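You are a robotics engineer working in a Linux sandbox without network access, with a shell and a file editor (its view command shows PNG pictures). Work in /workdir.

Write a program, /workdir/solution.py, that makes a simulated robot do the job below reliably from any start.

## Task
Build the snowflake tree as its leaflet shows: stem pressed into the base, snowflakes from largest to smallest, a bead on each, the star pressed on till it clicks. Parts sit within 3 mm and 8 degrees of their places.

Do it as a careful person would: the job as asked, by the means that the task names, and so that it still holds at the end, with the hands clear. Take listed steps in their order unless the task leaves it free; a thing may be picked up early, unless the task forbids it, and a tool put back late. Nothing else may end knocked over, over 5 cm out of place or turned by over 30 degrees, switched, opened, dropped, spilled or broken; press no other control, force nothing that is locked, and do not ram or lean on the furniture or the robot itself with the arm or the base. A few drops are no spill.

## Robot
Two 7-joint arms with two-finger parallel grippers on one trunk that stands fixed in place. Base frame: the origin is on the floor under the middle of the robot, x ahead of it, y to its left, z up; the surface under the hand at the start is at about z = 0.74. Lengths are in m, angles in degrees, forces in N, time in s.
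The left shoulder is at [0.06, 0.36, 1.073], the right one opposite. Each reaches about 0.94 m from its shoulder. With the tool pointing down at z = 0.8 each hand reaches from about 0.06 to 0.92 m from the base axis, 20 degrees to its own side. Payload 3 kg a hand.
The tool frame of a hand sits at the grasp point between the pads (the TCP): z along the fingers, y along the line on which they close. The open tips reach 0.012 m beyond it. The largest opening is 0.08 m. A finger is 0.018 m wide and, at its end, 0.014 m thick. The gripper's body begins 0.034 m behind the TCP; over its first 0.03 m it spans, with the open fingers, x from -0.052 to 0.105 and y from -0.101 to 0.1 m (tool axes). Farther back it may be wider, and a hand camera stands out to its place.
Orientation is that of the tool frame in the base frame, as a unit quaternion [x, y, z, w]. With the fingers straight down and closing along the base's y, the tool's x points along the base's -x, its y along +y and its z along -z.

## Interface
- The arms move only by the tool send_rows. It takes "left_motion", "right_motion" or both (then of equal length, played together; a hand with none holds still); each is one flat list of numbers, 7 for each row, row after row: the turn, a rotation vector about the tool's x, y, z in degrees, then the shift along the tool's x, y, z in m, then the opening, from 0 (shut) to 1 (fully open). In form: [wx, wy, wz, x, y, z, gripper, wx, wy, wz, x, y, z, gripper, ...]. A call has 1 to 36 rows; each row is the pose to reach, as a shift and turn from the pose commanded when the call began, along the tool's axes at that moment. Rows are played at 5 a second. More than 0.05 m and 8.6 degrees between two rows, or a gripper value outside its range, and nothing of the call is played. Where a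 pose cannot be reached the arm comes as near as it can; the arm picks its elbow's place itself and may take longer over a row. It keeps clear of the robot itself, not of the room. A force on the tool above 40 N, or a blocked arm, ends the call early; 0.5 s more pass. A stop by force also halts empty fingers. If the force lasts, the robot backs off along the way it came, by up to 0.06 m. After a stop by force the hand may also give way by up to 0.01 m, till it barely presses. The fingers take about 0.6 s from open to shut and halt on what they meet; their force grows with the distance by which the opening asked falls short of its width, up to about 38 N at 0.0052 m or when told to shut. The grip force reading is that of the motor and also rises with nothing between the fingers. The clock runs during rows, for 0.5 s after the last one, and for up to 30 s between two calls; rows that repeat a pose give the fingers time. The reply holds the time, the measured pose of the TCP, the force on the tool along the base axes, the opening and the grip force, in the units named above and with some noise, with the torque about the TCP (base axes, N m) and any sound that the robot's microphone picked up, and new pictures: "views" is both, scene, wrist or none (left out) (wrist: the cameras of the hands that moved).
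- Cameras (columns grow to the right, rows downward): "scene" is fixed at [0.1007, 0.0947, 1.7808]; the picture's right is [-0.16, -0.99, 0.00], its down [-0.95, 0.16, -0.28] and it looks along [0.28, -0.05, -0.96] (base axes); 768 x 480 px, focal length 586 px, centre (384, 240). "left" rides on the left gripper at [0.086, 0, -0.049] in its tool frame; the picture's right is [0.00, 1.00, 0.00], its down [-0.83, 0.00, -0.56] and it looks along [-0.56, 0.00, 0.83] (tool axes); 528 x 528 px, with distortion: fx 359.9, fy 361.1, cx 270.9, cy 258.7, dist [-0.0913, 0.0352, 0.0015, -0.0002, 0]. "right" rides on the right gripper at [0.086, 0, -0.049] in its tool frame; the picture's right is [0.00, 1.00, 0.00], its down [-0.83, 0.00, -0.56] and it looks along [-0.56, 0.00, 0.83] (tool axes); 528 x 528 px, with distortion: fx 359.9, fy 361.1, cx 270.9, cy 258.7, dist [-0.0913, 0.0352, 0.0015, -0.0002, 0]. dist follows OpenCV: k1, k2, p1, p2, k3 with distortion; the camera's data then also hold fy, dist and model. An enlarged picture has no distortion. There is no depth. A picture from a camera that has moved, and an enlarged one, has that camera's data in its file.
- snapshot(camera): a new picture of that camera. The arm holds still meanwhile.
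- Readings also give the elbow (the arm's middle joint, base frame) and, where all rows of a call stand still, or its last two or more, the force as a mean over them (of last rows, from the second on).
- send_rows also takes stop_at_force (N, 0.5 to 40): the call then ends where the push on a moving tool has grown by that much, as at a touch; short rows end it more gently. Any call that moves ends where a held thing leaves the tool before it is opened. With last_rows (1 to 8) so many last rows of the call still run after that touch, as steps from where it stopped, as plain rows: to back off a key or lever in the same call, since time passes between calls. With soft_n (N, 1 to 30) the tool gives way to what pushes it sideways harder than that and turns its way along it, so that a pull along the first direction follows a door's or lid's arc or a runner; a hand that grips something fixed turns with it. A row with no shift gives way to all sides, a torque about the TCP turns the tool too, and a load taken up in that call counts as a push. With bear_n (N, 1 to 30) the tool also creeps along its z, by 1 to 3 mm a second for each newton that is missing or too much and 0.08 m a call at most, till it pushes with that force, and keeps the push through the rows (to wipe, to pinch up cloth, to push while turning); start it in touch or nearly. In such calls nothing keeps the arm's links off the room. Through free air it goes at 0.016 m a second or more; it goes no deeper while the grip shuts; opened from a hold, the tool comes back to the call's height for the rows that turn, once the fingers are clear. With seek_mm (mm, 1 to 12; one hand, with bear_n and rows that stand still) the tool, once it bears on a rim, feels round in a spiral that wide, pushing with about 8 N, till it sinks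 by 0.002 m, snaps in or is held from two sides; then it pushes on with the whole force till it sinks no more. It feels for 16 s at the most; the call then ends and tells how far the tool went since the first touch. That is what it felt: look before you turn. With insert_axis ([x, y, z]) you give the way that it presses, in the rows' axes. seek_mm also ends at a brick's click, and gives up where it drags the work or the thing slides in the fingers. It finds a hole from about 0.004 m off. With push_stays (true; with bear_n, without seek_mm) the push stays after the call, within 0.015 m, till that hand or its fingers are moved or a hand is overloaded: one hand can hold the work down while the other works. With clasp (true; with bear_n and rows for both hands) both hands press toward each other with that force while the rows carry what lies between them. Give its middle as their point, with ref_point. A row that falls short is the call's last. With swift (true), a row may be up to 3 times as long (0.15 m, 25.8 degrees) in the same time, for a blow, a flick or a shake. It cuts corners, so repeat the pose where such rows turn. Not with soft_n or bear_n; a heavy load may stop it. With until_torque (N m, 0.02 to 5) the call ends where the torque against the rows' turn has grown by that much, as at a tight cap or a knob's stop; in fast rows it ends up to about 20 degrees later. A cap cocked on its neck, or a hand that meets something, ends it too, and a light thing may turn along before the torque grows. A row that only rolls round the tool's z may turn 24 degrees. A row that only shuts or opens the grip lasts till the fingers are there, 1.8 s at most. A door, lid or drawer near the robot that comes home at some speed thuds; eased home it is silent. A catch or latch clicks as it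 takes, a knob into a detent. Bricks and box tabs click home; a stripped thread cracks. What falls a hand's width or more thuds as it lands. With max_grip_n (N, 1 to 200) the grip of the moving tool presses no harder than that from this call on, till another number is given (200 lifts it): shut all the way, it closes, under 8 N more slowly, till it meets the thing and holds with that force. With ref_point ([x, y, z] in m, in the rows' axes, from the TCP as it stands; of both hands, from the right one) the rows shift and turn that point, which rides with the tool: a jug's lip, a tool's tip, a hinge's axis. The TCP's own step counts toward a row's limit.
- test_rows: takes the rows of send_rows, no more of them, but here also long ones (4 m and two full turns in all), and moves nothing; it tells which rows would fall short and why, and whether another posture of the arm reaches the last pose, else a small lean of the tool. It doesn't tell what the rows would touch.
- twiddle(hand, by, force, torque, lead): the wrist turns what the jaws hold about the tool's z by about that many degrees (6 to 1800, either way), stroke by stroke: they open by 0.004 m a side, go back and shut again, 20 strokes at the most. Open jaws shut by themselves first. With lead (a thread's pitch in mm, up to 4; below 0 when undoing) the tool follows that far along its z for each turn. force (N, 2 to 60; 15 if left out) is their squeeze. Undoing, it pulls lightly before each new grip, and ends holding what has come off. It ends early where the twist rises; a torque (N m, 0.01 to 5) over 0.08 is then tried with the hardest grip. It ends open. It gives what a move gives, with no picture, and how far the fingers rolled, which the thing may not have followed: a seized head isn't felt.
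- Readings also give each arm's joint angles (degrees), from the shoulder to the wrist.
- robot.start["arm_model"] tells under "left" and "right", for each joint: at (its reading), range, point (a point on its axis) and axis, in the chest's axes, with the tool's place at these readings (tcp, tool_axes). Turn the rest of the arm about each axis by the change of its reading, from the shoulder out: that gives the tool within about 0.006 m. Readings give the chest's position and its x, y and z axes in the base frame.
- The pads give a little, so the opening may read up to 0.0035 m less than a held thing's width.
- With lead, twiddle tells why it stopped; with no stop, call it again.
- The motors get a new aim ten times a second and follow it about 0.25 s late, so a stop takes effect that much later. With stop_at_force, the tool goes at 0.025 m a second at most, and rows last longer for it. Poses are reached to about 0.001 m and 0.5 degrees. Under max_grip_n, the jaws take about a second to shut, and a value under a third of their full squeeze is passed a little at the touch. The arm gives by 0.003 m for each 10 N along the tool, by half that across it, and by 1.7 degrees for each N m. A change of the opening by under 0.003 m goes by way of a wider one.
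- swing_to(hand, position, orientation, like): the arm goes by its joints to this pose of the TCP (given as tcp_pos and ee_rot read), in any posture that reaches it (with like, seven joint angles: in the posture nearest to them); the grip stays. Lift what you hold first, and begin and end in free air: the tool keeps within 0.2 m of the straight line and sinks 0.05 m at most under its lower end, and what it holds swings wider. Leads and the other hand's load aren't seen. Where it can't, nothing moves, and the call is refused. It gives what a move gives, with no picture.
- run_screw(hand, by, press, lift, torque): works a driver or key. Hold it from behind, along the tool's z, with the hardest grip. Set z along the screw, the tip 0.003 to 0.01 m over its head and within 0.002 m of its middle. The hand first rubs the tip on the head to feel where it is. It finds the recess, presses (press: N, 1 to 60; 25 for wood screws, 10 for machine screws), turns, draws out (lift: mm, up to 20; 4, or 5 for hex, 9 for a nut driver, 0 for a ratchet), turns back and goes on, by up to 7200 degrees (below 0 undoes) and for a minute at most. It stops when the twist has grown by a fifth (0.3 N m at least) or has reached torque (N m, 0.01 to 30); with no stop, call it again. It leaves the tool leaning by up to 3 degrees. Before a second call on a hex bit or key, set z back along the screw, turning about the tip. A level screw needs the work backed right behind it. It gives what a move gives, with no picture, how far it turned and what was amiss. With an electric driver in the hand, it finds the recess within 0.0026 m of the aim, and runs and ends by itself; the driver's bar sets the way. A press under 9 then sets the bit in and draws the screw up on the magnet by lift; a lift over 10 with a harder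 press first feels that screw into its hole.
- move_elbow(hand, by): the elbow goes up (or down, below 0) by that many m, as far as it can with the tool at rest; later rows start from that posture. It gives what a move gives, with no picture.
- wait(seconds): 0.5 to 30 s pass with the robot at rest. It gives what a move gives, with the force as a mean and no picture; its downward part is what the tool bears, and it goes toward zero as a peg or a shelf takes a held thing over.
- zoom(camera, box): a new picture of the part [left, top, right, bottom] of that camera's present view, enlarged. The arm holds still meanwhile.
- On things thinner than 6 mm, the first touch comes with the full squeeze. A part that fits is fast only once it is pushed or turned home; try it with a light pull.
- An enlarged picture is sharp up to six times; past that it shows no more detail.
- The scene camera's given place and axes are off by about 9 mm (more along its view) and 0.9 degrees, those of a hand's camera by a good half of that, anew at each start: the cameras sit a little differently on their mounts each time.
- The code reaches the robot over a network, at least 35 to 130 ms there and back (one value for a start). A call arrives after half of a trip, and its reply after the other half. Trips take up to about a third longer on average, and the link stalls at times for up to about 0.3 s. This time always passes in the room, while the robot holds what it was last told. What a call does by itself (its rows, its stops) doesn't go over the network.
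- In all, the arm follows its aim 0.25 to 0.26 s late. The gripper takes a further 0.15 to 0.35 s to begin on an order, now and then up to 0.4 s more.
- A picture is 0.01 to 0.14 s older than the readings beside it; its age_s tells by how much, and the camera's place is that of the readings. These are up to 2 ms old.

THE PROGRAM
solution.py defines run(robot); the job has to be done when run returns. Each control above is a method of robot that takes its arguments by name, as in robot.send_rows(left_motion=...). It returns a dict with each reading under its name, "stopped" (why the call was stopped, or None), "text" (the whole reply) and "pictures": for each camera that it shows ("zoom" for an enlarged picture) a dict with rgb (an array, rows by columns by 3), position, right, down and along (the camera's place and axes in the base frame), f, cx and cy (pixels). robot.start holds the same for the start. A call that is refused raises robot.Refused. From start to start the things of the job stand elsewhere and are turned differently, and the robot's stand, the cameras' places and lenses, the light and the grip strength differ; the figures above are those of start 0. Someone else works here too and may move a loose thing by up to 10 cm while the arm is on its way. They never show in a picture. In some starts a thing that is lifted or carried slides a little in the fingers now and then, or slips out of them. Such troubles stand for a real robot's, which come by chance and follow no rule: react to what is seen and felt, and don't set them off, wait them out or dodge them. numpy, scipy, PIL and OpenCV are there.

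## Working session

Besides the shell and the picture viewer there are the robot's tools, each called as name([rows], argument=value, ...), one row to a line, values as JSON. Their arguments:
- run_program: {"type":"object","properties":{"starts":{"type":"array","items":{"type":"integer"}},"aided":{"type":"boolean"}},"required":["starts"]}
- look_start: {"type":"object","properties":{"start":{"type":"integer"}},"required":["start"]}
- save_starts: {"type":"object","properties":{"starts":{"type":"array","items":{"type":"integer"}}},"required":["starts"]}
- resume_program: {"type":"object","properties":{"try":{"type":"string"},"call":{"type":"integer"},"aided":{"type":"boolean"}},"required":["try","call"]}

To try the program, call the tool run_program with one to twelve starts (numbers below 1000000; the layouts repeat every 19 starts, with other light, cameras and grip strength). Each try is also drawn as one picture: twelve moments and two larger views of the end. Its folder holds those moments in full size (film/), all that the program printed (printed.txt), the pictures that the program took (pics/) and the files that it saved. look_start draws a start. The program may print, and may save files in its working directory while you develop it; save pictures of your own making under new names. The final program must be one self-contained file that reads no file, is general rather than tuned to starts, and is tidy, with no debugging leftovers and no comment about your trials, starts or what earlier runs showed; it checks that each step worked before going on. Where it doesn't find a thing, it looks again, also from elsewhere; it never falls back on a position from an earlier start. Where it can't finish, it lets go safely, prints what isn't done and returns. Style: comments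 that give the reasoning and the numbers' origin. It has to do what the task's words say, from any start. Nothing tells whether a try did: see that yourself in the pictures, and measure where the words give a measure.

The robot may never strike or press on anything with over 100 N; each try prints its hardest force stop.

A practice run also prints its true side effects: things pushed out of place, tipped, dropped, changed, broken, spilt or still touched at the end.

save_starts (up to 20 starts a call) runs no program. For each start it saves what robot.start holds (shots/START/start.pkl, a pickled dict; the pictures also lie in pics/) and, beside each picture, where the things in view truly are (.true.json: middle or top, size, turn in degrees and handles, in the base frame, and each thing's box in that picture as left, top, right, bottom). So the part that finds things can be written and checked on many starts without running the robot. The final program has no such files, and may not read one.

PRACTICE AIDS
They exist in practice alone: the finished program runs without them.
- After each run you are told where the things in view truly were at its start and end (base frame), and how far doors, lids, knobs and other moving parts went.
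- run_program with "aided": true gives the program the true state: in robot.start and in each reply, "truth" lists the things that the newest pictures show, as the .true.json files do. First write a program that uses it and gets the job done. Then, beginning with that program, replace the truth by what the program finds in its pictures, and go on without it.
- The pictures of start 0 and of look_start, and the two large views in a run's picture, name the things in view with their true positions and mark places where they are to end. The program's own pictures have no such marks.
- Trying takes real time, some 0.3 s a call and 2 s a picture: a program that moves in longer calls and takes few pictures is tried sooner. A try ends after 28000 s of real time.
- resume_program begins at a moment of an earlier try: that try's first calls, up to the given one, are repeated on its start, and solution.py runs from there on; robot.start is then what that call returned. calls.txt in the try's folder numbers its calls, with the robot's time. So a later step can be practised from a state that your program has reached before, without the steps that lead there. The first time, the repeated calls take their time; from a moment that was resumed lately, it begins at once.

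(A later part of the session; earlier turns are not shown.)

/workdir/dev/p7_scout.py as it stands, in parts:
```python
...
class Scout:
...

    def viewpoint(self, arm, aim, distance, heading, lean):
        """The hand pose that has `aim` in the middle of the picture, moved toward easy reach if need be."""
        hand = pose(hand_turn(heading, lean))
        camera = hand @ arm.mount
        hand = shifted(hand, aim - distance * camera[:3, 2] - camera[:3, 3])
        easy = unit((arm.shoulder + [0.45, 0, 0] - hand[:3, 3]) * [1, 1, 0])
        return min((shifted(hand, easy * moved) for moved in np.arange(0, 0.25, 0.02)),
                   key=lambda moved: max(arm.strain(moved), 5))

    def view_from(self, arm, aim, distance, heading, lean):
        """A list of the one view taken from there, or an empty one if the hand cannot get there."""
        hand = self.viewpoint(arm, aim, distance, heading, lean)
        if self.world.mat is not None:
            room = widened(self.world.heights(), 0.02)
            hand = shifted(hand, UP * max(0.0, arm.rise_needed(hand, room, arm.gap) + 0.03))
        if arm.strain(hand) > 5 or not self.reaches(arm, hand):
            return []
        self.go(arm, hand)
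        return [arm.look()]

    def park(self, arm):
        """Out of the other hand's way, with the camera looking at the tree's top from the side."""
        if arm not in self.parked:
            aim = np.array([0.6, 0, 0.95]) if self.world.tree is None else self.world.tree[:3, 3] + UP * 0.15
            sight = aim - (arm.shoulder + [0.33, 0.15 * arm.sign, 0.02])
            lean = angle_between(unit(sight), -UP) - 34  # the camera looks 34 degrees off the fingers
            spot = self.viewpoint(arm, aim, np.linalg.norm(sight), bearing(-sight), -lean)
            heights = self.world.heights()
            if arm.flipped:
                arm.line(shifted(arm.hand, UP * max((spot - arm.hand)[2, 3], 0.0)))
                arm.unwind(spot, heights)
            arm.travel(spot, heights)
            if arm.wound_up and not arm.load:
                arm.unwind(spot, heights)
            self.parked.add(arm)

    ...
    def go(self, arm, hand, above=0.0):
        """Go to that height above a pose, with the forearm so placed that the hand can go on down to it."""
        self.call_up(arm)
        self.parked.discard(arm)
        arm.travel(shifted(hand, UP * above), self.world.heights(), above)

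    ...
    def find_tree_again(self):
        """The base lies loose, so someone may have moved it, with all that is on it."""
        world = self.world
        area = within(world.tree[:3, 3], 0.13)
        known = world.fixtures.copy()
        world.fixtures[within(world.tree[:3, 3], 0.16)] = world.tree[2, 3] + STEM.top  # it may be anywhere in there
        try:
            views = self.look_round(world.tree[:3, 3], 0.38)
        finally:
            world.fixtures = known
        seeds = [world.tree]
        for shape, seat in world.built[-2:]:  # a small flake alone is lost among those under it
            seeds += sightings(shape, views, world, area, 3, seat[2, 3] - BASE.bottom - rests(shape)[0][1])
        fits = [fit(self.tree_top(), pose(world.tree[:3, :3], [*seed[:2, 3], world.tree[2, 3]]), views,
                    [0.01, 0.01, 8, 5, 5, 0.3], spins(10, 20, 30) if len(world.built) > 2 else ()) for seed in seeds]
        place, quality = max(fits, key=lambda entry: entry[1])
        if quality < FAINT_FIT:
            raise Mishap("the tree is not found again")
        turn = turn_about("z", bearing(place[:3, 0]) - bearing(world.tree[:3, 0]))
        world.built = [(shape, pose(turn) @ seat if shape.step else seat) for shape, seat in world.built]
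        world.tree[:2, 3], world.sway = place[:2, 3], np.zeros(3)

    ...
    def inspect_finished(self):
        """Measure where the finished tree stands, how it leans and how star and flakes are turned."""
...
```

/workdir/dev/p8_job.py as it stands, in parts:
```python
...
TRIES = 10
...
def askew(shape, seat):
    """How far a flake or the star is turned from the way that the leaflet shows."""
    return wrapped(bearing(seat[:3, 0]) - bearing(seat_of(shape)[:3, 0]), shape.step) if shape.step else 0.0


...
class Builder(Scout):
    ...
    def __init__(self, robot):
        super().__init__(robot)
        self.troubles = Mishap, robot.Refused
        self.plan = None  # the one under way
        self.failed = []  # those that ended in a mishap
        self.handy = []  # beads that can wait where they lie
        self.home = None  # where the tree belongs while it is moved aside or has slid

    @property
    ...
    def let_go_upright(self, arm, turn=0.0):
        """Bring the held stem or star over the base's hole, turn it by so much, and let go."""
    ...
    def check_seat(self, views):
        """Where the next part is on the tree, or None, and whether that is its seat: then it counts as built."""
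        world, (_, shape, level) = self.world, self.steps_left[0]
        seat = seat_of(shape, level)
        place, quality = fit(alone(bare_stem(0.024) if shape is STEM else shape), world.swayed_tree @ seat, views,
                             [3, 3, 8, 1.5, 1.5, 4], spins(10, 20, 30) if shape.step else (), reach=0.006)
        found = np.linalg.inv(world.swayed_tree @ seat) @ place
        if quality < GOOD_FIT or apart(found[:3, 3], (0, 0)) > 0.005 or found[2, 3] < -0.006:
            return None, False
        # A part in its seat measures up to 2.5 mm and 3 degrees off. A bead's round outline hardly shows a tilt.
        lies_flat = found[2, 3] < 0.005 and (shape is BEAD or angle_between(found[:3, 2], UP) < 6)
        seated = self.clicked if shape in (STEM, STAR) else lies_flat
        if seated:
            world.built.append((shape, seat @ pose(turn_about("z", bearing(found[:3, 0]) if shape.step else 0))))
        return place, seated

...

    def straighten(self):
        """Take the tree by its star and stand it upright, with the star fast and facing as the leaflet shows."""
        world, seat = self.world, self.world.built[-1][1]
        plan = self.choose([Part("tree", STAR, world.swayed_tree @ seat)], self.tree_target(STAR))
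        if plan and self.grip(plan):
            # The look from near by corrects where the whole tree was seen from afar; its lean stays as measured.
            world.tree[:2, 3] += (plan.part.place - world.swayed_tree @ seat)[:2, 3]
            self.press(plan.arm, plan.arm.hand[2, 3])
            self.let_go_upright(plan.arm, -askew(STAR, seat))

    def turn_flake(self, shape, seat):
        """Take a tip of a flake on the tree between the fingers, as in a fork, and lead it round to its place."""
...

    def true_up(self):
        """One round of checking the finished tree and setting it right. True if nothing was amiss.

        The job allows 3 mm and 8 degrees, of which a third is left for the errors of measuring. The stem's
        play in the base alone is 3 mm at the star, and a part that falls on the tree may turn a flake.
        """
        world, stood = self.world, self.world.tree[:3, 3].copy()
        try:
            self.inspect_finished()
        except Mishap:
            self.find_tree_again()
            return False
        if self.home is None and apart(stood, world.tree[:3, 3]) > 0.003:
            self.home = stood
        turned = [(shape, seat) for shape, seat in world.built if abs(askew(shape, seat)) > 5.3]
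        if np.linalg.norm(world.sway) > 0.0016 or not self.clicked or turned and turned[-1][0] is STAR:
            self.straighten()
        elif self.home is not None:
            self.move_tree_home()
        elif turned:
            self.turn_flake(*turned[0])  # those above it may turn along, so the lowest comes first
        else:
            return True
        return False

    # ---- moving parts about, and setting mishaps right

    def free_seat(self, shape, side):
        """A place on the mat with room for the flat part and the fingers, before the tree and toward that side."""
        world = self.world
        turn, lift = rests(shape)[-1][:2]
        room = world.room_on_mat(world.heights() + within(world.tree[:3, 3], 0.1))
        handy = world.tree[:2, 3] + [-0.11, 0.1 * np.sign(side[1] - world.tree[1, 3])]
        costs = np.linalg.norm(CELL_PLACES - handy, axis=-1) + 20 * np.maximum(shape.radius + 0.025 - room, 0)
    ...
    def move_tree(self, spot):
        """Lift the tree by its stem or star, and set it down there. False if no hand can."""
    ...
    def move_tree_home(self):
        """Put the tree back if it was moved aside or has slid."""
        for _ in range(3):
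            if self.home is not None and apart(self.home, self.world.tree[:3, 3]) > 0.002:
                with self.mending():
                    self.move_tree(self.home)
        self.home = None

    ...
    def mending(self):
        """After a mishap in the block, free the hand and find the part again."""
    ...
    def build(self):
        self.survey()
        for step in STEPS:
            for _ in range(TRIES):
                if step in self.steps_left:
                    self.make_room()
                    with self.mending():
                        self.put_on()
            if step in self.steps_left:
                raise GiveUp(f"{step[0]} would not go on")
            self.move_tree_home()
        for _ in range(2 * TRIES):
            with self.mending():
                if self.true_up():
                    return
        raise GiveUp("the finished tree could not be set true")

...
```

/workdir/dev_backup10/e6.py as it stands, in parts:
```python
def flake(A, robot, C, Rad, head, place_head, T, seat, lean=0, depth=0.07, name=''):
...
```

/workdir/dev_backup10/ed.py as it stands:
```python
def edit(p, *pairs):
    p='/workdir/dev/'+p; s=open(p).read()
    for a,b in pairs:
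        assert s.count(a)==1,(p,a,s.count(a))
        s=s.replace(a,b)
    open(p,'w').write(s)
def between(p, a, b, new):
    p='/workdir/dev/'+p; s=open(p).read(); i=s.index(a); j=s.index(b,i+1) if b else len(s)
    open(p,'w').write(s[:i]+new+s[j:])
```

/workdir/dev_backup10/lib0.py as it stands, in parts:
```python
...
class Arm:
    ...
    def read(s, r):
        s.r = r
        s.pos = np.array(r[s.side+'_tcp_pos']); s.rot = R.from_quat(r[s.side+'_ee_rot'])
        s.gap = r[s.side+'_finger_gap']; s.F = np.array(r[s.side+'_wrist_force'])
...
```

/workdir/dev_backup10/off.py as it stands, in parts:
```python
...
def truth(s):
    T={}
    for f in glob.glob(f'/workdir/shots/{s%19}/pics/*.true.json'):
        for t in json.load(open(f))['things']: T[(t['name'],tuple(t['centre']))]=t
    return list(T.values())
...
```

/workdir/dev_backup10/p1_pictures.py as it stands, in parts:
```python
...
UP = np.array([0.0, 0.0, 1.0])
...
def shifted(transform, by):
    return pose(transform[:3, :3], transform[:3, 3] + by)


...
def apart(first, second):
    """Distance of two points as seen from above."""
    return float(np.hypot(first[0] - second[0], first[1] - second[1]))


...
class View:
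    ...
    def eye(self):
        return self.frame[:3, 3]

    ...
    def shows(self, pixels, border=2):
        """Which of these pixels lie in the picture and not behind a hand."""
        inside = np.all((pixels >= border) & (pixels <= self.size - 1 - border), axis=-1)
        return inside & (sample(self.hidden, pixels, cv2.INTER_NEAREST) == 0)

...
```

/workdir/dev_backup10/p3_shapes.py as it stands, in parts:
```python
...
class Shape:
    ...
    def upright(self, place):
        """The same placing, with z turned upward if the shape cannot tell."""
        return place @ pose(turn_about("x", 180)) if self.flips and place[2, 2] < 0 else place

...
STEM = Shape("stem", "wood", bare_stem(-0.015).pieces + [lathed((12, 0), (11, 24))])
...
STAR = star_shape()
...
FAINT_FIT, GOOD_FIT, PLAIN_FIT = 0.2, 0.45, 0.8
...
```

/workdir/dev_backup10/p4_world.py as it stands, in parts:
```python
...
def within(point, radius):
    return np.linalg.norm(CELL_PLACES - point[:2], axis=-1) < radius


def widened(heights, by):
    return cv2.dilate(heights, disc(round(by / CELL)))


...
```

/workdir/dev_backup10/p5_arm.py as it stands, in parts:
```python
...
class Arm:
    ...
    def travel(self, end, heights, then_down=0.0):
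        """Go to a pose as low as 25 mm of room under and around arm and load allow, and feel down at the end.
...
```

run_program(starts=[398,1,3,6,9,14], aided=true)

```text
start 398: the program ran to its end; ended at 1540 s after 850 calls; force stops 3, the hardest at 46 N; side effects: none; picture: runs/043_start398/film.png
truly, at the start (base frame, m): huge green snowflake middle [0.535, 0.35, 0.766], turned -90.0 degrees; red wooden bead middle [0.427, 0.457, 0.747], turned 8.0 degrees; large white snowflake middle [0.54, -0.205, 0.766], turned -67.0 degrees; red wooden bead middle [0.264, 0.141, 0.747], turned 128.0 degrees; large green snowflake middle [0.39, 0.34, 0.766], turned -44.0 degrees; red wooden bead middle [0.302, 0.228, 0.759], turned -112.0 degrees; medium white snowflake middle [0.4, -0.2, 0.766], turned -21.0 degrees; red wooden bead middle [0.271, -0.005, 0.747], turned 58.0 degrees; medium green snowflake middle [0.55, 0.215, 0.766], turned 2.0 degrees; red wooden bead middle [0.395, -0.096, 0.759], turned -23.0 degrees; small white snowflake middle [0.555, -0.075, 0.766], turned 25.0 degrees; red wooden bead middle [0.273, 0.044, 0.747], turned 56.0 degrees; small green snowflake middle [0.44, 0.22, 0.766], turned 48.0 degrees; red wooden bead middle [0.394, 0.048, 0.759], turned -99.0 degrees; tree stem middle [0.45, -0.08, 0.845], turned -90.0 degrees; gold star topper middle [0.335, -0.125, 0.783], turned -90.0 degrees
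truly, at the end (base frame, m): huge green snowflake middle [0.47, 0.046, 0.801], turned 18.0 degrees; red wooden bead middle [0.472, 0.043, 0.924], turned 136.0 degrees; large white snowflake middle [0.47, 0.045, 0.82], turned 48.0 degrees; red wooden bead middle [0.471, 0.044, 0.886], turned -134.0 degrees; large green snowflake middle [0.47, 0.046, 0.839], turned 78.0 degrees; red wooden bead middle [0.472, 0.044, 0.905], turned -14.0 degrees; medium white snowflake middle [0.471, 0.045, 0.858], turned 108.0 degrees; red wooden bead middle [0.471, 0.045, 0.867], turned 166.0 degrees; medium green snowflake middle [0.471, 0.044, 0.876], turned 20.0 degrees; red wooden bead middle [0.47, 0.045, 0.829], turned 80.0 degrees; small white snowflake middle [0.472, 0.044, 0.895], turned 106.0 degrees; red wooden bead middle [0.471, 0.045, 0.848], turned 160.0 degrees; small green snowflake middle [0.472, 0.044, 0.914], turned 135.0 degrees; tree stem middle [0.471, 0.045, 0.853], turned 16.0 degrees; gold star topper middle [0.472, 0.043, 0.964], turned 19.0 degrees; address label middle [0.575, 0.51, 0.815], turned -90.0 degrees
forced drag [-2.7 17.8]
star: it is not seen in its seat
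star: it is not where it was seen
star: it is not where it was seen
star: the left hand did not get to where it was sent (stopped in row 3 (left hand): the force on the tool changed by as much as was asked; the commanded pose now lies on the row's line, as far along as the tool got)
star: the left hand did not get to where it was sent (stopped in row 17 (left hand): the force on the tool passed its limit at 46 N (the readings are from after the stop); the commanded pose is now the measured one)
star: no hand gets at it as it seems to lie
star: the left hand did not get to where it was sent (stopped in row 2 (left hand): the force on the tool changed by as much as was asked; the commanded pose now lies on the row's line, as far along as the tool got)
star: no hand gets at it as it seems to lie
star: it is not where it was seen
star: it is not where it was seen
Stopped, because star would not go on. Not done: star.

start 1: the program ran to its end; ended at 977 s after 590 calls; force stops 0; side effects: none; picture: runs/043_start1/film.png
truly, at the start (base frame, m): huge green snowflake middle [0.735, 0.15, 0.766], turned -90.0 degrees; red wooden bead middle [0.608, -0.054, 0.759], turned 2.0 degrees; large white snowflake middle [0.74, -0.405, 0.766], turned -67.0 degrees; red wooden bead middle [0.851, -0.133, 0.747], turned 5.0 degrees; large green snowflake middle [0.59, 0.14, 0.766], turned -44.0 degrees; red wooden bead middle [0.461, -0.153, 0.747], turned 46.0 degrees; medium white snowflake middle [0.6, -0.4, 0.766], turned -21.0 degrees; red wooden bead middle [0.581, -0.204, 0.759], turned -37.0 degrees; medium green snowflake middle [0.75, 0.015, 0.766], turned 2.0 degrees; red wooden bead middle [0.521, 0.048, 0.759], turned -21.0 degrees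; small white snowflake middle [0.755, -0.275, 0.766], turned 25.0 degrees; red wooden bead middle [0.639, -0.529, 0.747], turned 108.0 degrees; small green snowflake middle [0.64, 0.02, 0.766], turned 48.0 degrees; red wooden bead middle [0.502, -0.25, 0.759], turned -80.0 degrees; tree stem middle [0.65, -0.28, 0.845], turned -90.0 degrees; gold star topper middle [0.535, -0.325, 0.783], turned -90.0 degrees
truly, at the end (base frame, m): huge green snowflake middle [0.69, -0.13, 0.8], turned -88.0 degrees; red wooden bead middle [0.691, -0.131, 0.81], turned 3.0 degrees; large white snowflake middle [0.691, -0.13, 0.819], turned -58.0 degrees; red wooden bead middle [0.69, -0.131, 0.847], turned -2.0 degrees; large green snowflake middle [0.691, -0.131, 0.838], turned -28.0 degrees; red wooden bead middle [0.691, -0.131, 0.885], turned 48.0 degrees; medium white snowflake middle [0.691, -0.13, 0.857], turned 4.0 degrees; red wooden bead middle [0.69, -0.13, 0.828], turned -28.0 degrees; medium green snowflake middle [0.691, -0.131, 0.875], turned -29.0 degrees; red wooden bead middle [0.691, -0.13, 0.904], turned -22.0 degrees; small white snowflake middle [0.691, -0.131, 0.894], turned 61.0 degrees; red wooden bead middle [0.69, -0.13, 0.923], turned 101.0 degrees; small green snowflake middle [0.69, -0.13, 0.913], turned 32.0 degrees; red wooden bead middle [0.69, -0.129, 0.866], turned -82.0 degrees; tree stem middle [0.691, -0.13, 0.852], turned -82.0 degrees; gold star topper middle [0.69, -0.131, 0.963], turned -90.0 degrees
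truly, parts that move: red mailer right front ear turns from 90 (shut) to 0 (open) degrees: -0 at the start, -0 to -0 on the way, -0 at the end; red mailer right inner wall turns from 90 (shut) to 0 (open) degrees: 0 at the start, 0 to 0 on the way, 0 at the end
forced drag [ 0.9 -9. ]
The tree is built.

start 3: the program ran to its end; ended at 1058 s after 587 calls; force stops 0; side effects: none; picture: runs/043_start3/film.png
truly, at the start (base frame, m): huge green snowflake middle [0.785, 0.3, 0.766], turned -90.0 degrees; red wooden bead middle [0.576, 0.139, 0.759], turned 175.0 degrees; large white snowflake middle [0.79, -0.255, 0.766], turned -67.0 degrees; red wooden bead middle [0.582, -0.066, 0.759], turned 32.0 degrees; large green snowflake middle [0.64, 0.29, 0.766], turned -44.0 degrees; red wooden bead middle [0.611, 0.033, 0.759], turned 34.0 degrees; medium white snowflake middle [0.65, -0.25, 0.766], turned -21.0 degrees; red wooden bead middle [0.633, -0.116, 0.759], turned 102.0 degrees; medium green snowflake middle [0.8, 0.165, 0.766], turned 2.0 degrees; red wooden bead middle [0.515, -0.024, 0.747], turned 33.0 degrees; small white snowflake middle [0.805, -0.125, 0.766], turned 25.0 degrees; red wooden bead middle [0.524, 0.139, 0.747], turned -105.0 degrees; small green snowflake middle [0.69, 0.17, 0.766], turned 48.0 degrees; red wooden bead middle [0.543, -0.105, 0.759], turned -107.0 degrees; tree stem middle [0.7, -0.13, 0.845], turned -90.0 degrees; gold star topper middle [0.585, -0.175, 0.783], turned -90.0 degrees
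truly, at the end (base frame, m): huge green snowflake middle [0.739, 0.02, 0.8], turned -146.0 degrees; red wooden bead middle [0.739, 0.02, 0.866], turned 178.0 degrees; large white snowflake middle [0.739, 0.02, 0.819], turned -56.0 degrees; red wooden bead middle [0.738, 0.021, 0.847], turned 30.0 degrees; large green snowflake middle [0.739, 0.021, 0.838], turned -86.0 degrees; red wooden bead middle [0.739, 0.021, 0.81], turned 37.0 degrees; medium white snowflake middle [0.739, 0.02, 0.857], turned 4.0 degrees; red wooden bead middle [0.738, 0.02, 0.829], turned 109.0 degrees; medium green snowflake middle [0.739, 0.02, 0.876], turned -30.0 degrees; red wooden bead middle [0.739, 0.02, 0.885], turned 32.0 degrees; small white snowflake middle [0.739, 0.02, 0.894], turned 64.0 degrees; red wooden bead middle [0.738, 0.02, 0.923], turned -100.0 degrees; small green snowflake middle [0.739, 0.02, 0.913], turned -88.0 degrees; red wooden bead middle [0.739, 0.02, 0.904], turned -101.0 degrees; tree stem middle [0.739, 0.02, 0.852], turned -88.0 degrees; gold star topper middle [0.739, 0.019, 0.964], turned -87.0 degrees
forced drag [  2.6 -17.8]
The tree is built.

start 6: the program ran to its end; ended at 969 s after 569 calls; force stops 0; side effects: none; picture: runs/043_start6/film.png
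truly, at the start (base frame, m): huge green snowflake middle [0.735, 0.25, 0.766], turned -90.0 degrees; red wooden bead middle [0.839, 0.156, 0.75], turned -13.0 degrees; large white snowflake middle [0.74, -0.305, 0.766], turned -67.0 degrees; red wooden bead middle [0.499, 0.019, 0.759], turned -7.0 degrees; large green snowflake middle [0.59, 0.24, 0.766], turned -44.0 degrees; red wooden bead middle [0.829, 0.222, 0.747], turned 164.0 degrees; medium white snowflake middle [0.6, -0.3, 0.766], turned -21.0 degrees; red wooden bead middle [0.465, -0.135, 0.747], turned 69.0 degrees; medium green snowflake middle [0.75, 0.115, 0.766], turned 2.0 degrees; red wooden bead middle [0.648, -0.144, 0.759], turned 93.0 degrees; small white snowflake middle [0.755, -0.175, 0.766], turned 25.0 degrees; red wooden bead middle [0.611, 0.054, 0.759], turned 7.0 degrees; small green snowflake middle [0.64, 0.12, 0.766], turned 48.0 degrees; red wooden bead middle [0.679, 0.056, 0.759], turned 167.0 degrees; tree stem middle [0.65, -0.18, 0.845], turned -90.0 degrees; gold star topper middle [0.535, -0.225, 0.783], turned -90.0 degrees
truly, at the end (base frame, m): huge green snowflake middle [0.691, -0.029, 0.8], turned -148.0 degrees; red wooden bead middle [0.69, -0.029, 0.885], turned 45.0 degrees; large white snowflake middle [0.691, -0.029, 0.819], turned -62.0 degrees; red wooden bead middle [0.69, -0.029, 0.866], turned -9.0 degrees; large green snowflake middle [0.69, -0.029, 0.838], turned -30.0 degrees; red wooden bead middle [0.689, -0.029, 0.923], turned 166.0 degrees; medium white snowflake middle [0.69, -0.029, 0.856], turned 1.0 degrees; red wooden bead middle [0.69, -0.029, 0.904], turned 69.0 degrees; medium green snowflake middle [0.69, -0.029, 0.875], turned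 154.0 degrees; red wooden bead middle [0.69, -0.029, 0.847], turned 94.0 degrees; small white snowflake middle [0.69, -0.029, 0.894], turned -1.0 degrees; red wooden bead middle [0.69, -0.029, 0.828], turned 2.0 degrees; small green snowflake middle [0.689, -0.029, 0.913], turned -30.0 degrees; red wooden bead middle [0.69, -0.029, 0.809], turned 147.0 degrees; tree stem middle [0.69, -0.029, 0.852], turned -87.0 degrees; gold star topper middle [0.69, -0.028, 0.963], turned -90.0 degrees
truly, parts that move: red mailer right outer wall turns from 90 (shut) to 0 (open) degrees: -0 at the start, -0 to -0 on the way, -0 at the end; red mailer right front ear turns from 90 (shut) to 0 (open) degrees: -0 at the start, -0 to -0 on the way, -0 at the end; red mailer right inner wall turns from 90 (shut) to 0 (open) degrees: 0 at the start, 0 to 0 on the way, 0 at the end
forced drag [-4.6  3.8]
The tree is built.

start 9: the program ran to its end; ended at 1065 s after 644 calls; force stops 0; side effects: none; picture: runs/043_start9/film.png
truly, at the start (base frame, m): huge green snowflake middle [0.735, 0.2, 0.766], turned -90.0 degrees; red wooden bead middle [0.81, -0.001, 0.759], turned -40.0 degrees; large white snowflake middle [0.74, -0.355, 0.766], turned -67.0 degrees; red wooden bead middle [0.826, -0.139, 0.751], turned 108.0 degrees; large green snowflake middle [0.59, 0.19, 0.766], turned -44.0 degrees; red wooden bead middle [0.627, -0.269, 0.759], turned -148.0 degrees; medium white snowflake middle [0.6, -0.35, 0.766], turned -21.0 degrees; red wooden bead middle [0.451, -0.305, 0.747], turned -120.0 degrees; medium green snowflake middle [0.75, 0.065, 0.766], turned 2.0 degrees; red wooden bead middle [0.468, -0.254, 0.747], turned 161.0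 degrees; small white snowflake middle [0.755, -0.225, 0.766], turned 25.0 degrees; red wooden bead middle [0.588, -0.033, 0.759], turned 131.0 degrees; small green snowflake middle [0.64, 0.07, 0.766], turned 48.0 degrees; red wooden bead middle [0.762, -0.157, 0.759], turned 79.0 degrees; tree stem middle [0.65, -0.23, 0.845], turned -90.0 degrees; gold star topper middle [0.535, -0.275, 0.783], turned -90.0 degrees
truly, at the end (base frame, m): huge green snowflake middle [0.69, -0.08, 0.8], turned -152.0 degrees; red wooden bead middle [0.689, -0.079, 0.866], turned -45.0 degrees; large white snowflake middle [0.689, -0.079, 0.819], turned -62.0 degrees; red wooden bead middle [0.69, -0.08, 0.847], turned -126.0 degrees; large green snowflake middle [0.69, -0.08, 0.838], turned -91.0 degrees; red wooden bead middle [0.689, -0.08, 0.885], turned -151.0 degrees; medium white snowflake middle [0.69, -0.08, 0.857], turned -1.0 degrees; red wooden bead middle [0.69, -0.08, 0.923], turned -121.0 degrees; medium green snowflake middle [0.69, -0.08, 0.876], turned -31.0 degrees; red wooden bead middle [0.69, -0.08, 0.904], turned 162.0 degrees; small white snowflake middle [0.69, -0.08, 0.894], turned -3.0 degrees; red wooden bead middle [0.69, -0.08, 0.829], turned 126.0 degrees; small green snowflake middle [0.69, -0.08, 0.913], turned 28.0 degrees; red wooden bead middle [0.69, -0.079, 0.81], turned 75.0 degrees; tree stem middle [0.69, -0.08, 0.852], turned -95.0 degrees; gold star topper middle [0.69, -0.08, 0.963], turned -91.0 degrees
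bead: it is not seen in its seat
forced drag [-4.5 -7.8]
The tree is built.

start 14: the program ran to its end; ended at 1626 s after 880 calls; force stops 1, the hardest at 43 N; side effects: none; picture: runs/043_start14/film.png
truly, at the start (base frame, m): huge green snowflake middle [0.585, 0.25, 0.766], turned -90.0 degrees; red wooden bead middle [0.467, -0.102, 0.759], turned 88.0 degrees; large white snowflake middle [0.59, -0.305, 0.766], turned -67.0 degrees; red wooden bead middle [0.353, -0.033, 0.759], turned -97.0 degrees; large green snowflake middle [0.44, 0.24, 0.766], turned -44.0 degrees; red wooden bead middle [0.453, -0.217, 0.759], turned -137.0 degrees; medium white snowflake middle [0.45, -0.3, 0.766], turned -21.0 degrees; red wooden bead middle [0.639, -0.053, 0.759], turned -19.0 degrees; medium green snowflake middle [0.6, 0.115, 0.766], turned 2.0 degrees; red wooden bead middle [0.348, 0.168, 0.759], turned 155.0 degrees; small white snowflake middle [0.605, -0.175, 0.766], turned 25.0 degrees; red wooden bead middle [0.324, 0.068, 0.747], turned 123.0 degrees; small green snowflake middle [0.49, 0.12, 0.766], turned 48.0 degrees; red wooden bead middle [0.542, 0.045, 0.759], turned 9.0 degrees; tree stem middle [0.5, -0.18, 0.845], turned -90.0 degrees; gold star topper middle [0.385, -0.225, 0.783], turned -90.0 degrees
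truly, at the end (base frame, m): huge green snowflake middle [0.527, -0.06, 0.801], turned -69.0 degrees; large white snowflake middle [0.527, -0.06, 0.82], turned -39.0 degrees; red wooden bead middle [0.527, -0.061, 0.867], turned -66.0 degrees; large green snowflake middle [0.527, -0.06, 0.839], turned -6.0 degrees; red wooden bead middle [0.527, -0.061, 0.886], turned -122.0 degrees; medium white snowflake middle [0.527, -0.061, 0.857], turned 27.0 degrees; red wooden bead middle [0.527, -0.061, 0.848], turned 9.0 degrees; medium green snowflake middle [0.527, -0.061, 0.876], turned 58.0 degrees; red wooden bead middle [0.527, -0.062, 0.923], turned 177.0 degrees; small white snowflake middle [0.528, -0.062, 0.895], turned 26.0 degrees; red wooden bead middle [0.527, -0.062, 0.904], turned 147.0 degrees; small green snowflake middle [0.527, -0.062, 0.914], turned 57.0 degrees; tree stem middle [0.527, -0.061, 0.853], turned -64.0 degrees; gold star topper middle [0.527, -0.064, 0.964], turned -71.0 degrees; address label middle [0.626, 0.41, 0.815], turned -90.0 degrees; red mailer right inner wall middle [0.46, 0.472, 0.741], turned to 0.0 degrees (shut 90.0, open 0.0)
truly, parts that move: red mailer right inner wall turns from 90 (shut) to 0 (open) degrees: 0 at the start, 0 to 0 on the way, 0 at the end
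bead: it is not where it was seen
forced drag [-11.7  13.7]
star: it is not seen in its seat
star: it is not where it was seen
star: it is not where it was seen
star: it is not where it was seen
tree: the hand met something on the way down
star: it is not where it was seen
star: it is not where it was seen
star: the left hand did not get to where it was sent (stopped in row 2 (left hand): the force on the tool changed by as much as was asked; the commanded pose now lies on the row's line, as far along as the tool got)
star: it is not where it was seen
star: it is not where it was seen
Stopped, because star would not go on. Not done: star.
```

```bash
cd /workdir; cp final_v2.py solution.py; grep -A75 "FORCED DRAG" runs/043_start398/log.txt | grep -v "test_rows\|move_elbow" | cut -c1-190; grep -n "limit at" runs/043_start398/log.txt runs/043_start14/log.txt | cut -c1-250
```

```text
[528 896s] FORCED DRAG [-2.6996 17.7964]
[533 903s]   fit140 check_seat star q 0.81 d [ 0.9 -5.2  1.7] 1.8 deg tilt 0.8 ERR [-0.1 -1.5 -1. ] yaw 0.4 truetilt 1
[533 903s]   check_seat False False cpu 0.1
[535 906s] look_round ['star']
[538 913s]   travel right [ 0.406 -0.415  1.11 ] head -100 tilt 40 J [   1  -35  -25  148   26   74 -109] model roll -75 bend 82
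[542 921s]   travel left [0.457 0.053 0.974] head -130 tilt 10 J [-60 -54  84 129  65  79  42] model roll -122 bend 47
[547 928s]   travel left [0.444 0.104 0.962] head 160 tilt 10 J [-58  24  92 134 -24  60  32] model roll -56 bend 56
[551 933s]   travel left [0.487 0.116 0.965] head 90 tilt 15 J [-45  18  81 129 -34  63 -33] model roll 3 bend 56
[556 939s]   travel left [0.449 0.066 0.978] head 30 tilt 34 J [-16  -9  60 143 -41  39 -74] model roll 26 bend 44
[557 939s]   fit141 check_seat star q 0.42 d [ 0.5 -4.3  2. ] 4.0 deg tilt 1.2 ERR [42.6 38.4 -2.7] yaw -7.7 truetilt 17
[557 939s]   check_seat False False cpu 0.4
[557 939s]   found star [ 0.3615 -0.0671  0.7871] tilt 72 ERR [ -88.6  -98.4 -180.4] yaw 6.4 truetilt 17
[557 939s] sweep ['star']
[559 947s]   travel left [0.412 0.414 1.102] head 103 tilt 35 J [ -17  -33   -8  149   32   74 -112] model roll 70 bend 77
[560 947s]   choose star right [ 0.362 -0.067  0.79 ] head -111 tilt 17 cost 7.7 fall 0.000 cpu 0.4
[560 947s] pick ['star']
[564 956s]   travel right [ 0.362 -0.067  0.841] head -111 tilt 17 J [  8  14  34 141  -4  44 -24] model roll 13 bend 44
[565 956s]   fit142 inspect star q 0.00 d [0. 0. 0.] 0.0 deg tilt 72.4 ERR [-127.6 -147.4 -178.4] yaw -0.6 truetilt 0
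[565 956s] MISHAP in pick it is not where it was seen
[567 959s] look_round ['star']
[570 965s]   travel right [ 0.332 -0.031  0.963] head 130 tilt 10 J [  3 -16  46 149  31  46  75] model roll 132 bend 41
[574 970s]   travel right [ 0.318 -0.083  0.963] head -160 tilt 10 J [ 28 -16  18 150  11  54  18] model roll 68 bend 54
[577 973s]   travel right [ 0.361 -0.095  0.966] head -90 tilt 15 J [ 31 -10  14 146 -10  56 -39] model roll 8 bend 57
[581 978s]   travel right [ 0.323 -0.046  0.964] head -30 tilt 34 J [ 37 -13  24 151 -40  48 -60] model roll -14 bend 52
[582 978s]   MISSING star 1 0.0
[582 978s]   MISSING star 1 0.015
[582 978s]   MISSING star 1 0.03
[582 978s]   MISSING star 1 0.045
[582 978s]   MISSING star 1 0.06
[582 978s]   MISSING star 1 0.075
[582 978s]   MISSING star 1 0.09
[582 978s]   MISSING star 1 0.105
[582 978s]   MISSING star 1 0.12
[582 978s]   MISSING star 1 0.135
[582 978s]   MISSING star 1 0.15000000000000002
[582 978s]   MISSING star 1 0.16499999999999998
[582 978s] sweep ['star']
[582 978s] look_round ['star']
[584 986s]   travel right [ 0.406 -0.415  1.11 ] head -100 tilt 40 J [ 21 -44 -42 149  13  69 -97] model roll -75 bend 82
[588 994s]   travel left [0.393 0.203 1.053] head -130 tilt 10 J [-41 -51  53 146  46  83  35] model roll -111 bend 63
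[592 1000s]   travel left [0.367 0.3   1.053] head 160 tilt 10 J [  8 -36   4 153   0  72  -9] model roll -38 bend 72
[595 1003s]   travel left [0.449 0.33  1.06 ] head 90 tilt 15 J [ 16 -26  -6 146 -19  63 -70] model roll 27 bend 63
[598 1007s]   travel left [0.411 0.247 1.063] head 30 tilt 34 J [ 27 -41   0 164 -41  45 -97] model roll 53 bend 45
[599 1007s]   MISSING star 1 0.0
[599 1007s]   MISSING star 1 0.015
[599 1007s]   MISSING star 1 0.03
[599 1007s]   MISSING star 1 0.045
[599 1007s]   MISSING star 1 0.06
[599 1007s]   MISSING star 1 0.075
[599 1007s]   MISSING star 1 0.09
[599 1007s]   found star [0.5258 0.0213 0.8933] tilt 154 ERR [ 37.5 -52.9 -66.2] yaw 21.3 truetilt 0
[599 1007s]   choose NONE cpu 0.6
[599 1007s] set_aside ['star']
[601 1024s]   travel left [0.412 0.414 1.102] head 103 tilt 35 J [ 19 -43 -39 150  11  65 -94] model roll 70 bend 76
[602 1024s]   choose star right [0.526 0.021 0.896] head -57 tilt 4 cost 23.6 fall 0.032 cpu 1.0
[602 1024s] pick ['star']
[606 1032s]   travel right [0.526 0.021 0.956] head -57 tilt 4 J [ 26  17  13 116   0  47 -85] model roll -43 bend 47
[607 1032s]   fit143 inspect star q 0.00 d [0. 0. 0.] 0.0 deg tilt 154.2 ERR [ 37.5 -52.9 -66.2] yaw 21.3 truetilt 0
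[607 1032s] MISHAP in pick it is not where it was seen
[607 1032s] MISHAP in set_aside it is not where it was seen
[609 1035s] look_round ['star']
[610 1039s]   travel right [ 0.406 -0.415  1.11 ] head -100 tilt 40 J [  -3  -35  -22  148   28   75 -111] model roll -75 bend 82
[614 1048s]     send_rows left {} [0.4974, -0.0008, 0.9915] [1.0, -1.4, 5.5] 0.0341 stopped in row 7 (left hand): the force on the tool passed its limit at 46 N (the readings are from after 
[614 1048s]   travel left [ 0.496 -0.014  0.962] head -130 tilt 10 J [-70 -35  99 118  48  65  50] model roll -120 bend 50
[614 1048s] MISHAP in look_round the left hand did not get to where it was sent (stopped in row 7 (left hand): the force on the tool passed its limit at 46 N (the readings are from after the
[614 1048s] sweep ['star']
[614 1048s] look_round ['star']
runs/043_start398/log.txt:456:[614 1048s]     send_rows left {} [0.4974, -0.0008, 0.9915] [1.0, -1.4, 5.5] 0.0341 stopped in row 7 (left hand): the force on the tool passed its limit at 46 N (the readings are from after the stop); the commanded pose 
runs/043_start398/log.txt:458:[614 1048s] MISHAP in look_round the left hand did not get to where it was sent (stopped in row 7 (left hand): the force on the tool passed its limit at 46 N (the readings are from after the stop); the commanded pose is 
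runs/043_start398/log.txt:522:[673 1163s]     send_rows left {} [0.5057, 0.0154, 0.9954] [0.5, 0.2, 5.5] 0.0223 stopped in row 17 (left hand): the force on the tool passed its limit at 46 N (the readings are from after the stop); the commanded pose i
runs/043_start398/log.txt:524:[673 1163s] MISHAP in pick the left hand did not get to where it was sent (stopped in row 17 (left hand): the force on the tool passed its limit at 46 N (the readings are from after the stop); the commanded pose is now t
runs/043_start398/log.txt:525:[673 1163s] MISHAP in set_aside the left hand did not get to where it was sent (stopped in row 17 (left hand): the force on the tool passed its limit at 46 N (the readings are from after the stop); the commanded pose is 
runs/043_start398/log.txt:639:[793 1431s]     send_rows left {'stop_at_force': 3} [0.478, -0.0279, 0.9861] [0.0, -1.5, 9.7] 0.0221 stopped in row 2 (left hand): the force on the tool passed its limit at 46 N (the readings are from after the stop); th
runs/043_start14/log.txt:391:[533 882s]     send_rows right {} [0.5014, 0.0, 0.9917] [0.2, -0.8, 3.2] 0.0187 stopped in row 13 (right hand): the force on the tool passed its limit at 43 N (the readings are from after the stop); the commanded pose is 
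runs/043_start14/log.txt:393:[533 882s] MISHAP in look_round the right hand did not get to where it was sent (stopped in row 13 (right hand): the force on the tool passed its limit at 43 N (the readings are from after the stop); the commanded pose is
```

```bash
cd /workdir; for s in 1 3 6 9; do echo == $s; grep -A400 "FORCED DRAG" runs/043_start$s/log.txt | grep "DRAG\|check_seat\|FOOT\|FINISHED\|straighten\|move_tree \|find_tree_again \[\|MISHAP\|heard" | cut -c1-170; done
```

```text
== 1
[554 916s] FORCED DRAG [ 0.9368 -8.9511]
[559 922s]   fit152 check_seat star q 0.86 d [ 0.5 -3.1  1.2] 1.2 deg tilt 0.9 ERR [-0.5 -0.2 -0.4] yaw 1.4 truetilt 1
[559 922s]   check_seat True True cpu 0.1
[567 932s]   FINISHED turns [ 0.4  0.2  0.5  2.2  0.1 -0.1  1.1 -1.2] sway [ 0.1 -2.1]
[567 932s]   FOOT [ 0.6901 -0.1307] true [ 0.6911 -0.1297] true sway [-0.  -2.4] home None
[567 932s] straighten []
[589 969s]   FINISHED turns [1.9 1.4 2.1 3.6 1.4 1.  1.9 0. ] sway [-0.7 -0.2]
[589 969s]   FOOT [ 0.6899 -0.1304] true [ 0.6907 -0.13  ] true sway [-0.2 -0.9] home None
== 3
[475 855s] FORCED DRAG [  2.5607 -17.8169]
[480 862s]   fit136 check_seat star q 0.86 d [1.3 2.1 1.8] 1.2 deg tilt 0.6 ERR [-0.3 -1.7 -1. ] yaw 1.0 truetilt 1
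[480 862s]   check_seat True True cpu 0.1
[492 880s]   FINISHED turns [ 0.5  0.1  0.  -0.6 -4.6 -1.3 -2.  -0.5] sway [-0.5  3.4]
[492 880s]   FOOT [0.7425 0.0202] true [0.7415 0.0205] true sway [-0.5  2.6] home None
[492 880s] straighten []
[513 918s]   FINISHED turns [ 0.6 -0.2  0.2 -0.5 -4.3 -0.9 -1.8 -0.2] sway [ 0.  -0.3]
[513 918s]   FOOT [0.7427 0.0195] true [0.7416 0.0197] true sway [0.6 1. ] home [0.7394 0.0203 0.7732]
[513 918s] move_tree []
[526 948s] find_tree_again []
[547 982s]   FINISHED turns [ 0.3 -0.5  0.1 -1.2 -4.4 -0.9 -1.3 -3.8] sway [1.6 1.5]
[547 982s]   FOOT [0.7391 0.0196] true [0.7393 0.0203] true sway [1.1 0.4] home None
[547 982s] straighten []
[566 1015s]   FINISHED turns [ 3.9  3.3  3.8  2.5 -1.2  2.5  1.8 -0.9] sway [ 0.4 -2. ]
[566 1015s]   FOOT [0.7393 0.0197] true [0.7394 0.0198] true sway [ 0.9 -0.2] home None
[566 1015s] straighten []
[585 1049s]   FINISHED turns [ 4.8  4.   4.7  3.5 -0.2  3.3  2.3  2.7] sway [ 0.  -0.6]
[585 1049s]   FOOT [0.7395 0.0199] true [0.7395 0.0203] true sway [0.9 0.1] home None
== 6
[498 850s] FORCED DRAG [-4.6363  3.8085]
[503 855s]   fit138 check_seat star q 0.87 d [-2.9  3.5  1.1] 0.9 deg tilt 0.5 ERR [ 0.  -0.6 -0.6] yaw 0.2 truetilt 1
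[503 855s]   check_seat True True cpu 0.1
[511 864s]   FINISHED turns [ 1.9 -1.7  0.1  1.1  3.6 -0.4 -0.3  0.1] sway [-1.9  1. ]
[511 864s]   FOOT [ 0.6888 -0.0271] true [ 0.6901 -0.0277] true sway [-2.   0.4] home None
[511 864s] straighten []
[531 898s]   FINISHED turns [ 1.9 -1.6  0.3  1.   3.9 -0.5  0.8  1.3] sway [-0.8  0.4]
[531 898s]   FOOT [ 0.6887 -0.0275] true [ 0.6899 -0.0289] true sway [-1.4  1.6] home [ 0.6899 -0.0301  0.7733]
[531 898s] move_tree []
[544 926s] find_tree_again []
[568 961s]   FINISHED turns [ 1.6 -2.1 -0.2  0.7  3.3 -0.7  0.3  0.6] sway [-1.1  0.5]
[568 961s]   FOOT [ 0.6902 -0.0292] true [ 0.6908 -0.0294] true sway [-1.7  1. ] home None
== 9
[608 1005s] FORCED DRAG [-4.4693 -7.8118]
[613 1012s]   fit156 check_seat star q 0.78 d [-3.4 -1.7  0.9] 1.6 deg tilt 1.6 ERR [ 0.6  1.5 -1. ] yaw -0.5 truetilt 1
[613 1012s]   check_seat True True cpu 0.2
[621 1021s]   FINISHED turns [-0.7 -1.  -0.4 -0.5 -0.7 -1.7 -0.2  1.1] sway [-2.3 -2.5]
[621 1021s]   FOOT [ 0.6905 -0.0794] true [ 0.6891 -0.0797] true sway [-0.9 -2. ] home None
[621 1021s] straighten []
[643 1057s]   FINISHED turns [-1.6 -1.9 -1.2 -1.6 -1.6 -2.7 -1.1 -0.1] sway [ 0.4 -0.5]
[643 1057s]   FOOT [ 0.6907 -0.0791] true [ 0.69   -0.0793] true sway [-0.8 -1.4] home None
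```

```bash
cd /workdir; sed -n 208,274p dev/p4_world.py; python - <<'EOF'
exec(open('dev/ed.py').read())
edit('p7_scout.py',
('''    def viewpoint(self, arm, aim, distance, heading, lean):
''','''    def obstacles(self):
        """The height map to move by. A part whose place is not known may sit on the stem's tip."""
        world, heights = self.world, self.world.heights()
        for _, shape in self.unfound if len(world.built) > 1 else ():
            over_tip = within(world.tree[:3, 3], shape.radius + 0.01)
            heights = np.maximum(heights, over_tip * (world.tree[2, 3] + STEM.top + shape.top - shape.bottom))
        return heights

    def viewpoint(self, arm, aim, distance, heading, lean):
'''),
('''            room = widened(self.world.heights(), 0.02)
''','''            room = widened(self.obstacles(), 0.02)
'''),
('''            heights = self.world.heights()
            if arm.flipped:''','''            heights = self.obstacles()
            if arm.flipped:'''),
('''        arm.travel(shifted(hand, UP * above), self.world.heights(), above)''','''        arm.travel(shifted(hand, UP * above), self.obstacles(), above)'''),
('''        world.fixtures[within(world.tree[:3, 3], 0.16)] = world.tree[2, 3] + STEM.top  # it may be anywhere in there
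''','''        top = world.tree[2, 3] + max([STEM.top] + [seat[2, 3] + shape.top for shape, seat in world.built])
        world.fixtures[within(world.tree[:3, 3], 0.16)] = top  # it may be anywhere in there
'''))
edit('p8_job.py',
('''moved aside or has slid
''','''moved aside
'''),
('''if it was moved aside or has slid."""''','''if it was moved aside."""'''),
('''        if quality < GOOD_FIT or apart(found[:3, 3], (0, 0)) > 0.005 or found[2, 3] < -0.006:
            return None, False
''','''        if quality < GOOD_FIT or apart(found[:3, 3], (0, 0)) > 0.005 or found[2, 3] < -0.006:
            if not (shape in (STEM, STAR) and self.clicked):
                return None, False
            found = np.eye(4)  # it is fast, so the tree has slid or leans, and the next look at that tells how
'''),
('''    def straighten(self):
        """Take the tree by its star and stand it upright, with the star fast and facing as the leaflet shows."""
''','''    def straighten(self, turn):
        """Take the tree by its star, press that fast if it is not, turn it by so much and stand the tree upright."""
'''),
('''            self.let_go_upright(plan.arm, -askew(STAR, seat))
''','''            self.let_go_upright(plan.arm, turn)
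'''))
between('p8_job.py','    def true_up(self):','    # ---- moving parts about','''    def true_up(self, stood):
        """One round of checking the finished tree, which stood at that spot, and setting it right. True if it was.

        The job allows 3 mm and 8 degrees, of which a third is left for the errors of measuring. The stem's
        play in the base alone is 3 mm at the star, and a part that falls on the tree may turn a flake.
        """
        world = self.world
        try:
            self.inspect_finished()
        except Mishap:
            self.find_tree_again()
            return False
        turned = [(shape, seat) for shape, seat in world.built if abs(askew(shape, seat)) > 5.3]
        if turned and turned[-1][0] is STAR:
            self.straighten(-askew(*turned[-1]))
        elif np.linalg.norm(world.sway) > 0.0016 or not self.clicked:
            self.straighten(0.0)  # the flakes would turn along with the star
        elif 0.0035 < apart(stood, world.tree[:3, 3]) < 0.03:  # it has slid; farther off, someone has moved it
            self.move_tree(stood)
        elif turned:
            self.turn_flake(*turned[0])  # those above it may turn along, so the lowest comes first
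        else:
            return True
        return False

''')
edit('p8_job.py',
('''        for _ in range(2 * TRIES):
            with self.mending():
                if self.true_up():''','''        stood = self.world.tree[:3, 3].copy()
        for _ in range(2 * TRIES):
            with self.mending():
                if self.true_up(stood):'''))
EOF
awk 'length>120' dev/p*.py dev/head.py; grep -n "def true_up" -B2 -A32 dev/p8_job.py | tail -12; python - <<'EOF'
exec(open('/workdir/dev/off.py').read())
for s in range(19): print(s, ([t for t in truth(s) if 'stem' in t['name']][0]['centre'][:2]+np.array([.04,.15])).round(2), end='; ')
EOF
```

```text
    def __init__(self, name, shape, place):
        self.name, self.shape, self.place = name, shape, place


class World:
    """What is known of the table: the ground, the loose parts and the tree so far."""

    def __init__(self):
        self.mat = None
        self.ground = self.floor = np.full(MAP_SHAPE, TABLE_GUESS + LEAFLET_HEIGHT, np.float32)  # till it is mapped
        self.fixtures = np.zeros(MAP_SHAPE, np.float32)  # the posts and blocks that hold the parts
        self.loose = []
        self.tree = None  # the top of the base's hole, turned as the mat is
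        self.sway = np.zeros(3)  # how far the stem's tip is off the upright: it has a degree of play in the base
        self.built = []  # shapes on the tree, each with its seat in the tree's frame

    @property
    def swayed_tree(self):
        return pose(turn_between(UP, unit(UP * STEM.top + self.sway)) @ self.tree[:3, :3], self.tree[:3, 3])

    def on_mat(self, points, margin=0.0):
        local = (np.asarray(points)[..., :2] - self.mat[:2, 3]) @ self.mat[:2, :2]
        return np.all(abs(local) < MAT_SIZE / 2 + margin, axis=-1)

    def level_at(self, point):
        return self.mat[2, 3] - (0.0 if self.on_mat(point) else MAT_THICKNESS)

    def room_on_mat(self, heights):
        """For each cell, how far the bare mat extends round it on that map."""
        return ndimage.distance_transform_edt(abs(heights - self.mat[2, 3]) < 0.001) * CELL

    def forget(self, part):
        self.loose = [other for other in self.loose if other is not part]

    def rested(self, shape, place):
        """The placing made exact where it is within the fit's error of lying flat on its support."""
        doubt = {"bead": 11, "stem": 2}.get(shape.kind, 4)
        for turn, lift, _, _ in rests(shape):
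            up = place[:3, :3] @ turn.T @ UP
            height = self.level_at(place[:3, 3]) + lift
            if angle_between(up, UP) < doubt and abs(place[2, 3] - height) < 0.003:
                return pose(turn_between(up, UP) @ place[:3, :3], [*place[:2, 3], height])
        return place

    def grounded(self, shape, place, eye):
        """One view tells distance poorly. Move the part along the line of sight onto the ground, if that is near."""
        lowest = min(apply(place, shape.corners), key=lambda corner: corner[2])
        rise, sight = self.level_at(lowest) - lowest[2], place[:3, 3] - eye
        return shifted(place, sight * rise / sight[2]) if abs(rise) < 0.005 else place

    def note_fixture(self, part):
        """A part that stands clear of the ground stands on something that will stay there."""
        sizes = {"flake": (0.011, 0.020), "stem": (0.026, 0.016), "star": (0.004, 0.014)}  # radius and height
        if part.shape.kind in sizes and part.place[2, 3] > self.mat[2, 3] + 0.012:
            radius, top = sizes[part.shape.kind]
            self.fixtures[within(part.place[:3, 3], radius)] = self.mat[2, 3] + top

    def heights(self, without=None, built=None, overhangs=True):
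        """The height map, less one loose part, with the tree as built so far or as given."""
        heights = np.maximum(self.ground if overhangs else self.floor, self.fixtures)
        for part in self.loose:
            if part is not without:
                stamp(heights, part.shape, part.place)
        for shape, seat in self.built if built is None else built:
            stamp(heights, shape, self.swayed_tree @ seat)
        return heights

360-        else:
361-            return True
362-        return False
363-
364-    # ---- moving parts about, and setting mishaps right
365-
366-    def free_seat(self, shape, side):
367-        """A place on the mat with room for the flat part and the fingers, before the tree and toward that side."""
368-        world = self.world
369-        turn, lift = rests(shape)[-1][:2]
370-        room = world.room_on_mat(world.heights() + within(world.tree[:3, 3], 0.1))
371-        handy = world.tree[:2, 3] + [-0.11, 0.1 * np.sign(side[1] - world.tree[1, 3])]
0 [0.49 0.02]; 1 [ 0.69 -0.13]; 2 [ 0.64 -0.03]; 3 [0.74 0.02]; 4 [0.64 0.02]; 5 [0.54 0.02]; 6 [ 0.69 -0.03]; 7 [ 0.69 -0.03]; 8 [ 0.59 -0.08]; 9 [ 0.69 -0.08]; 10 [0.59 0.02]; 11 [ 0.64 -0.03]; 12 [0.59 0.07]; 13 [ 0.59 -0.13]; 14 [ 0.54 -0.03]; 15 [0.49 0.02]; 16 [ 0.69 -0.08]; 17 [0.59 0.02]; 18 [0.49 0.07]; 
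```

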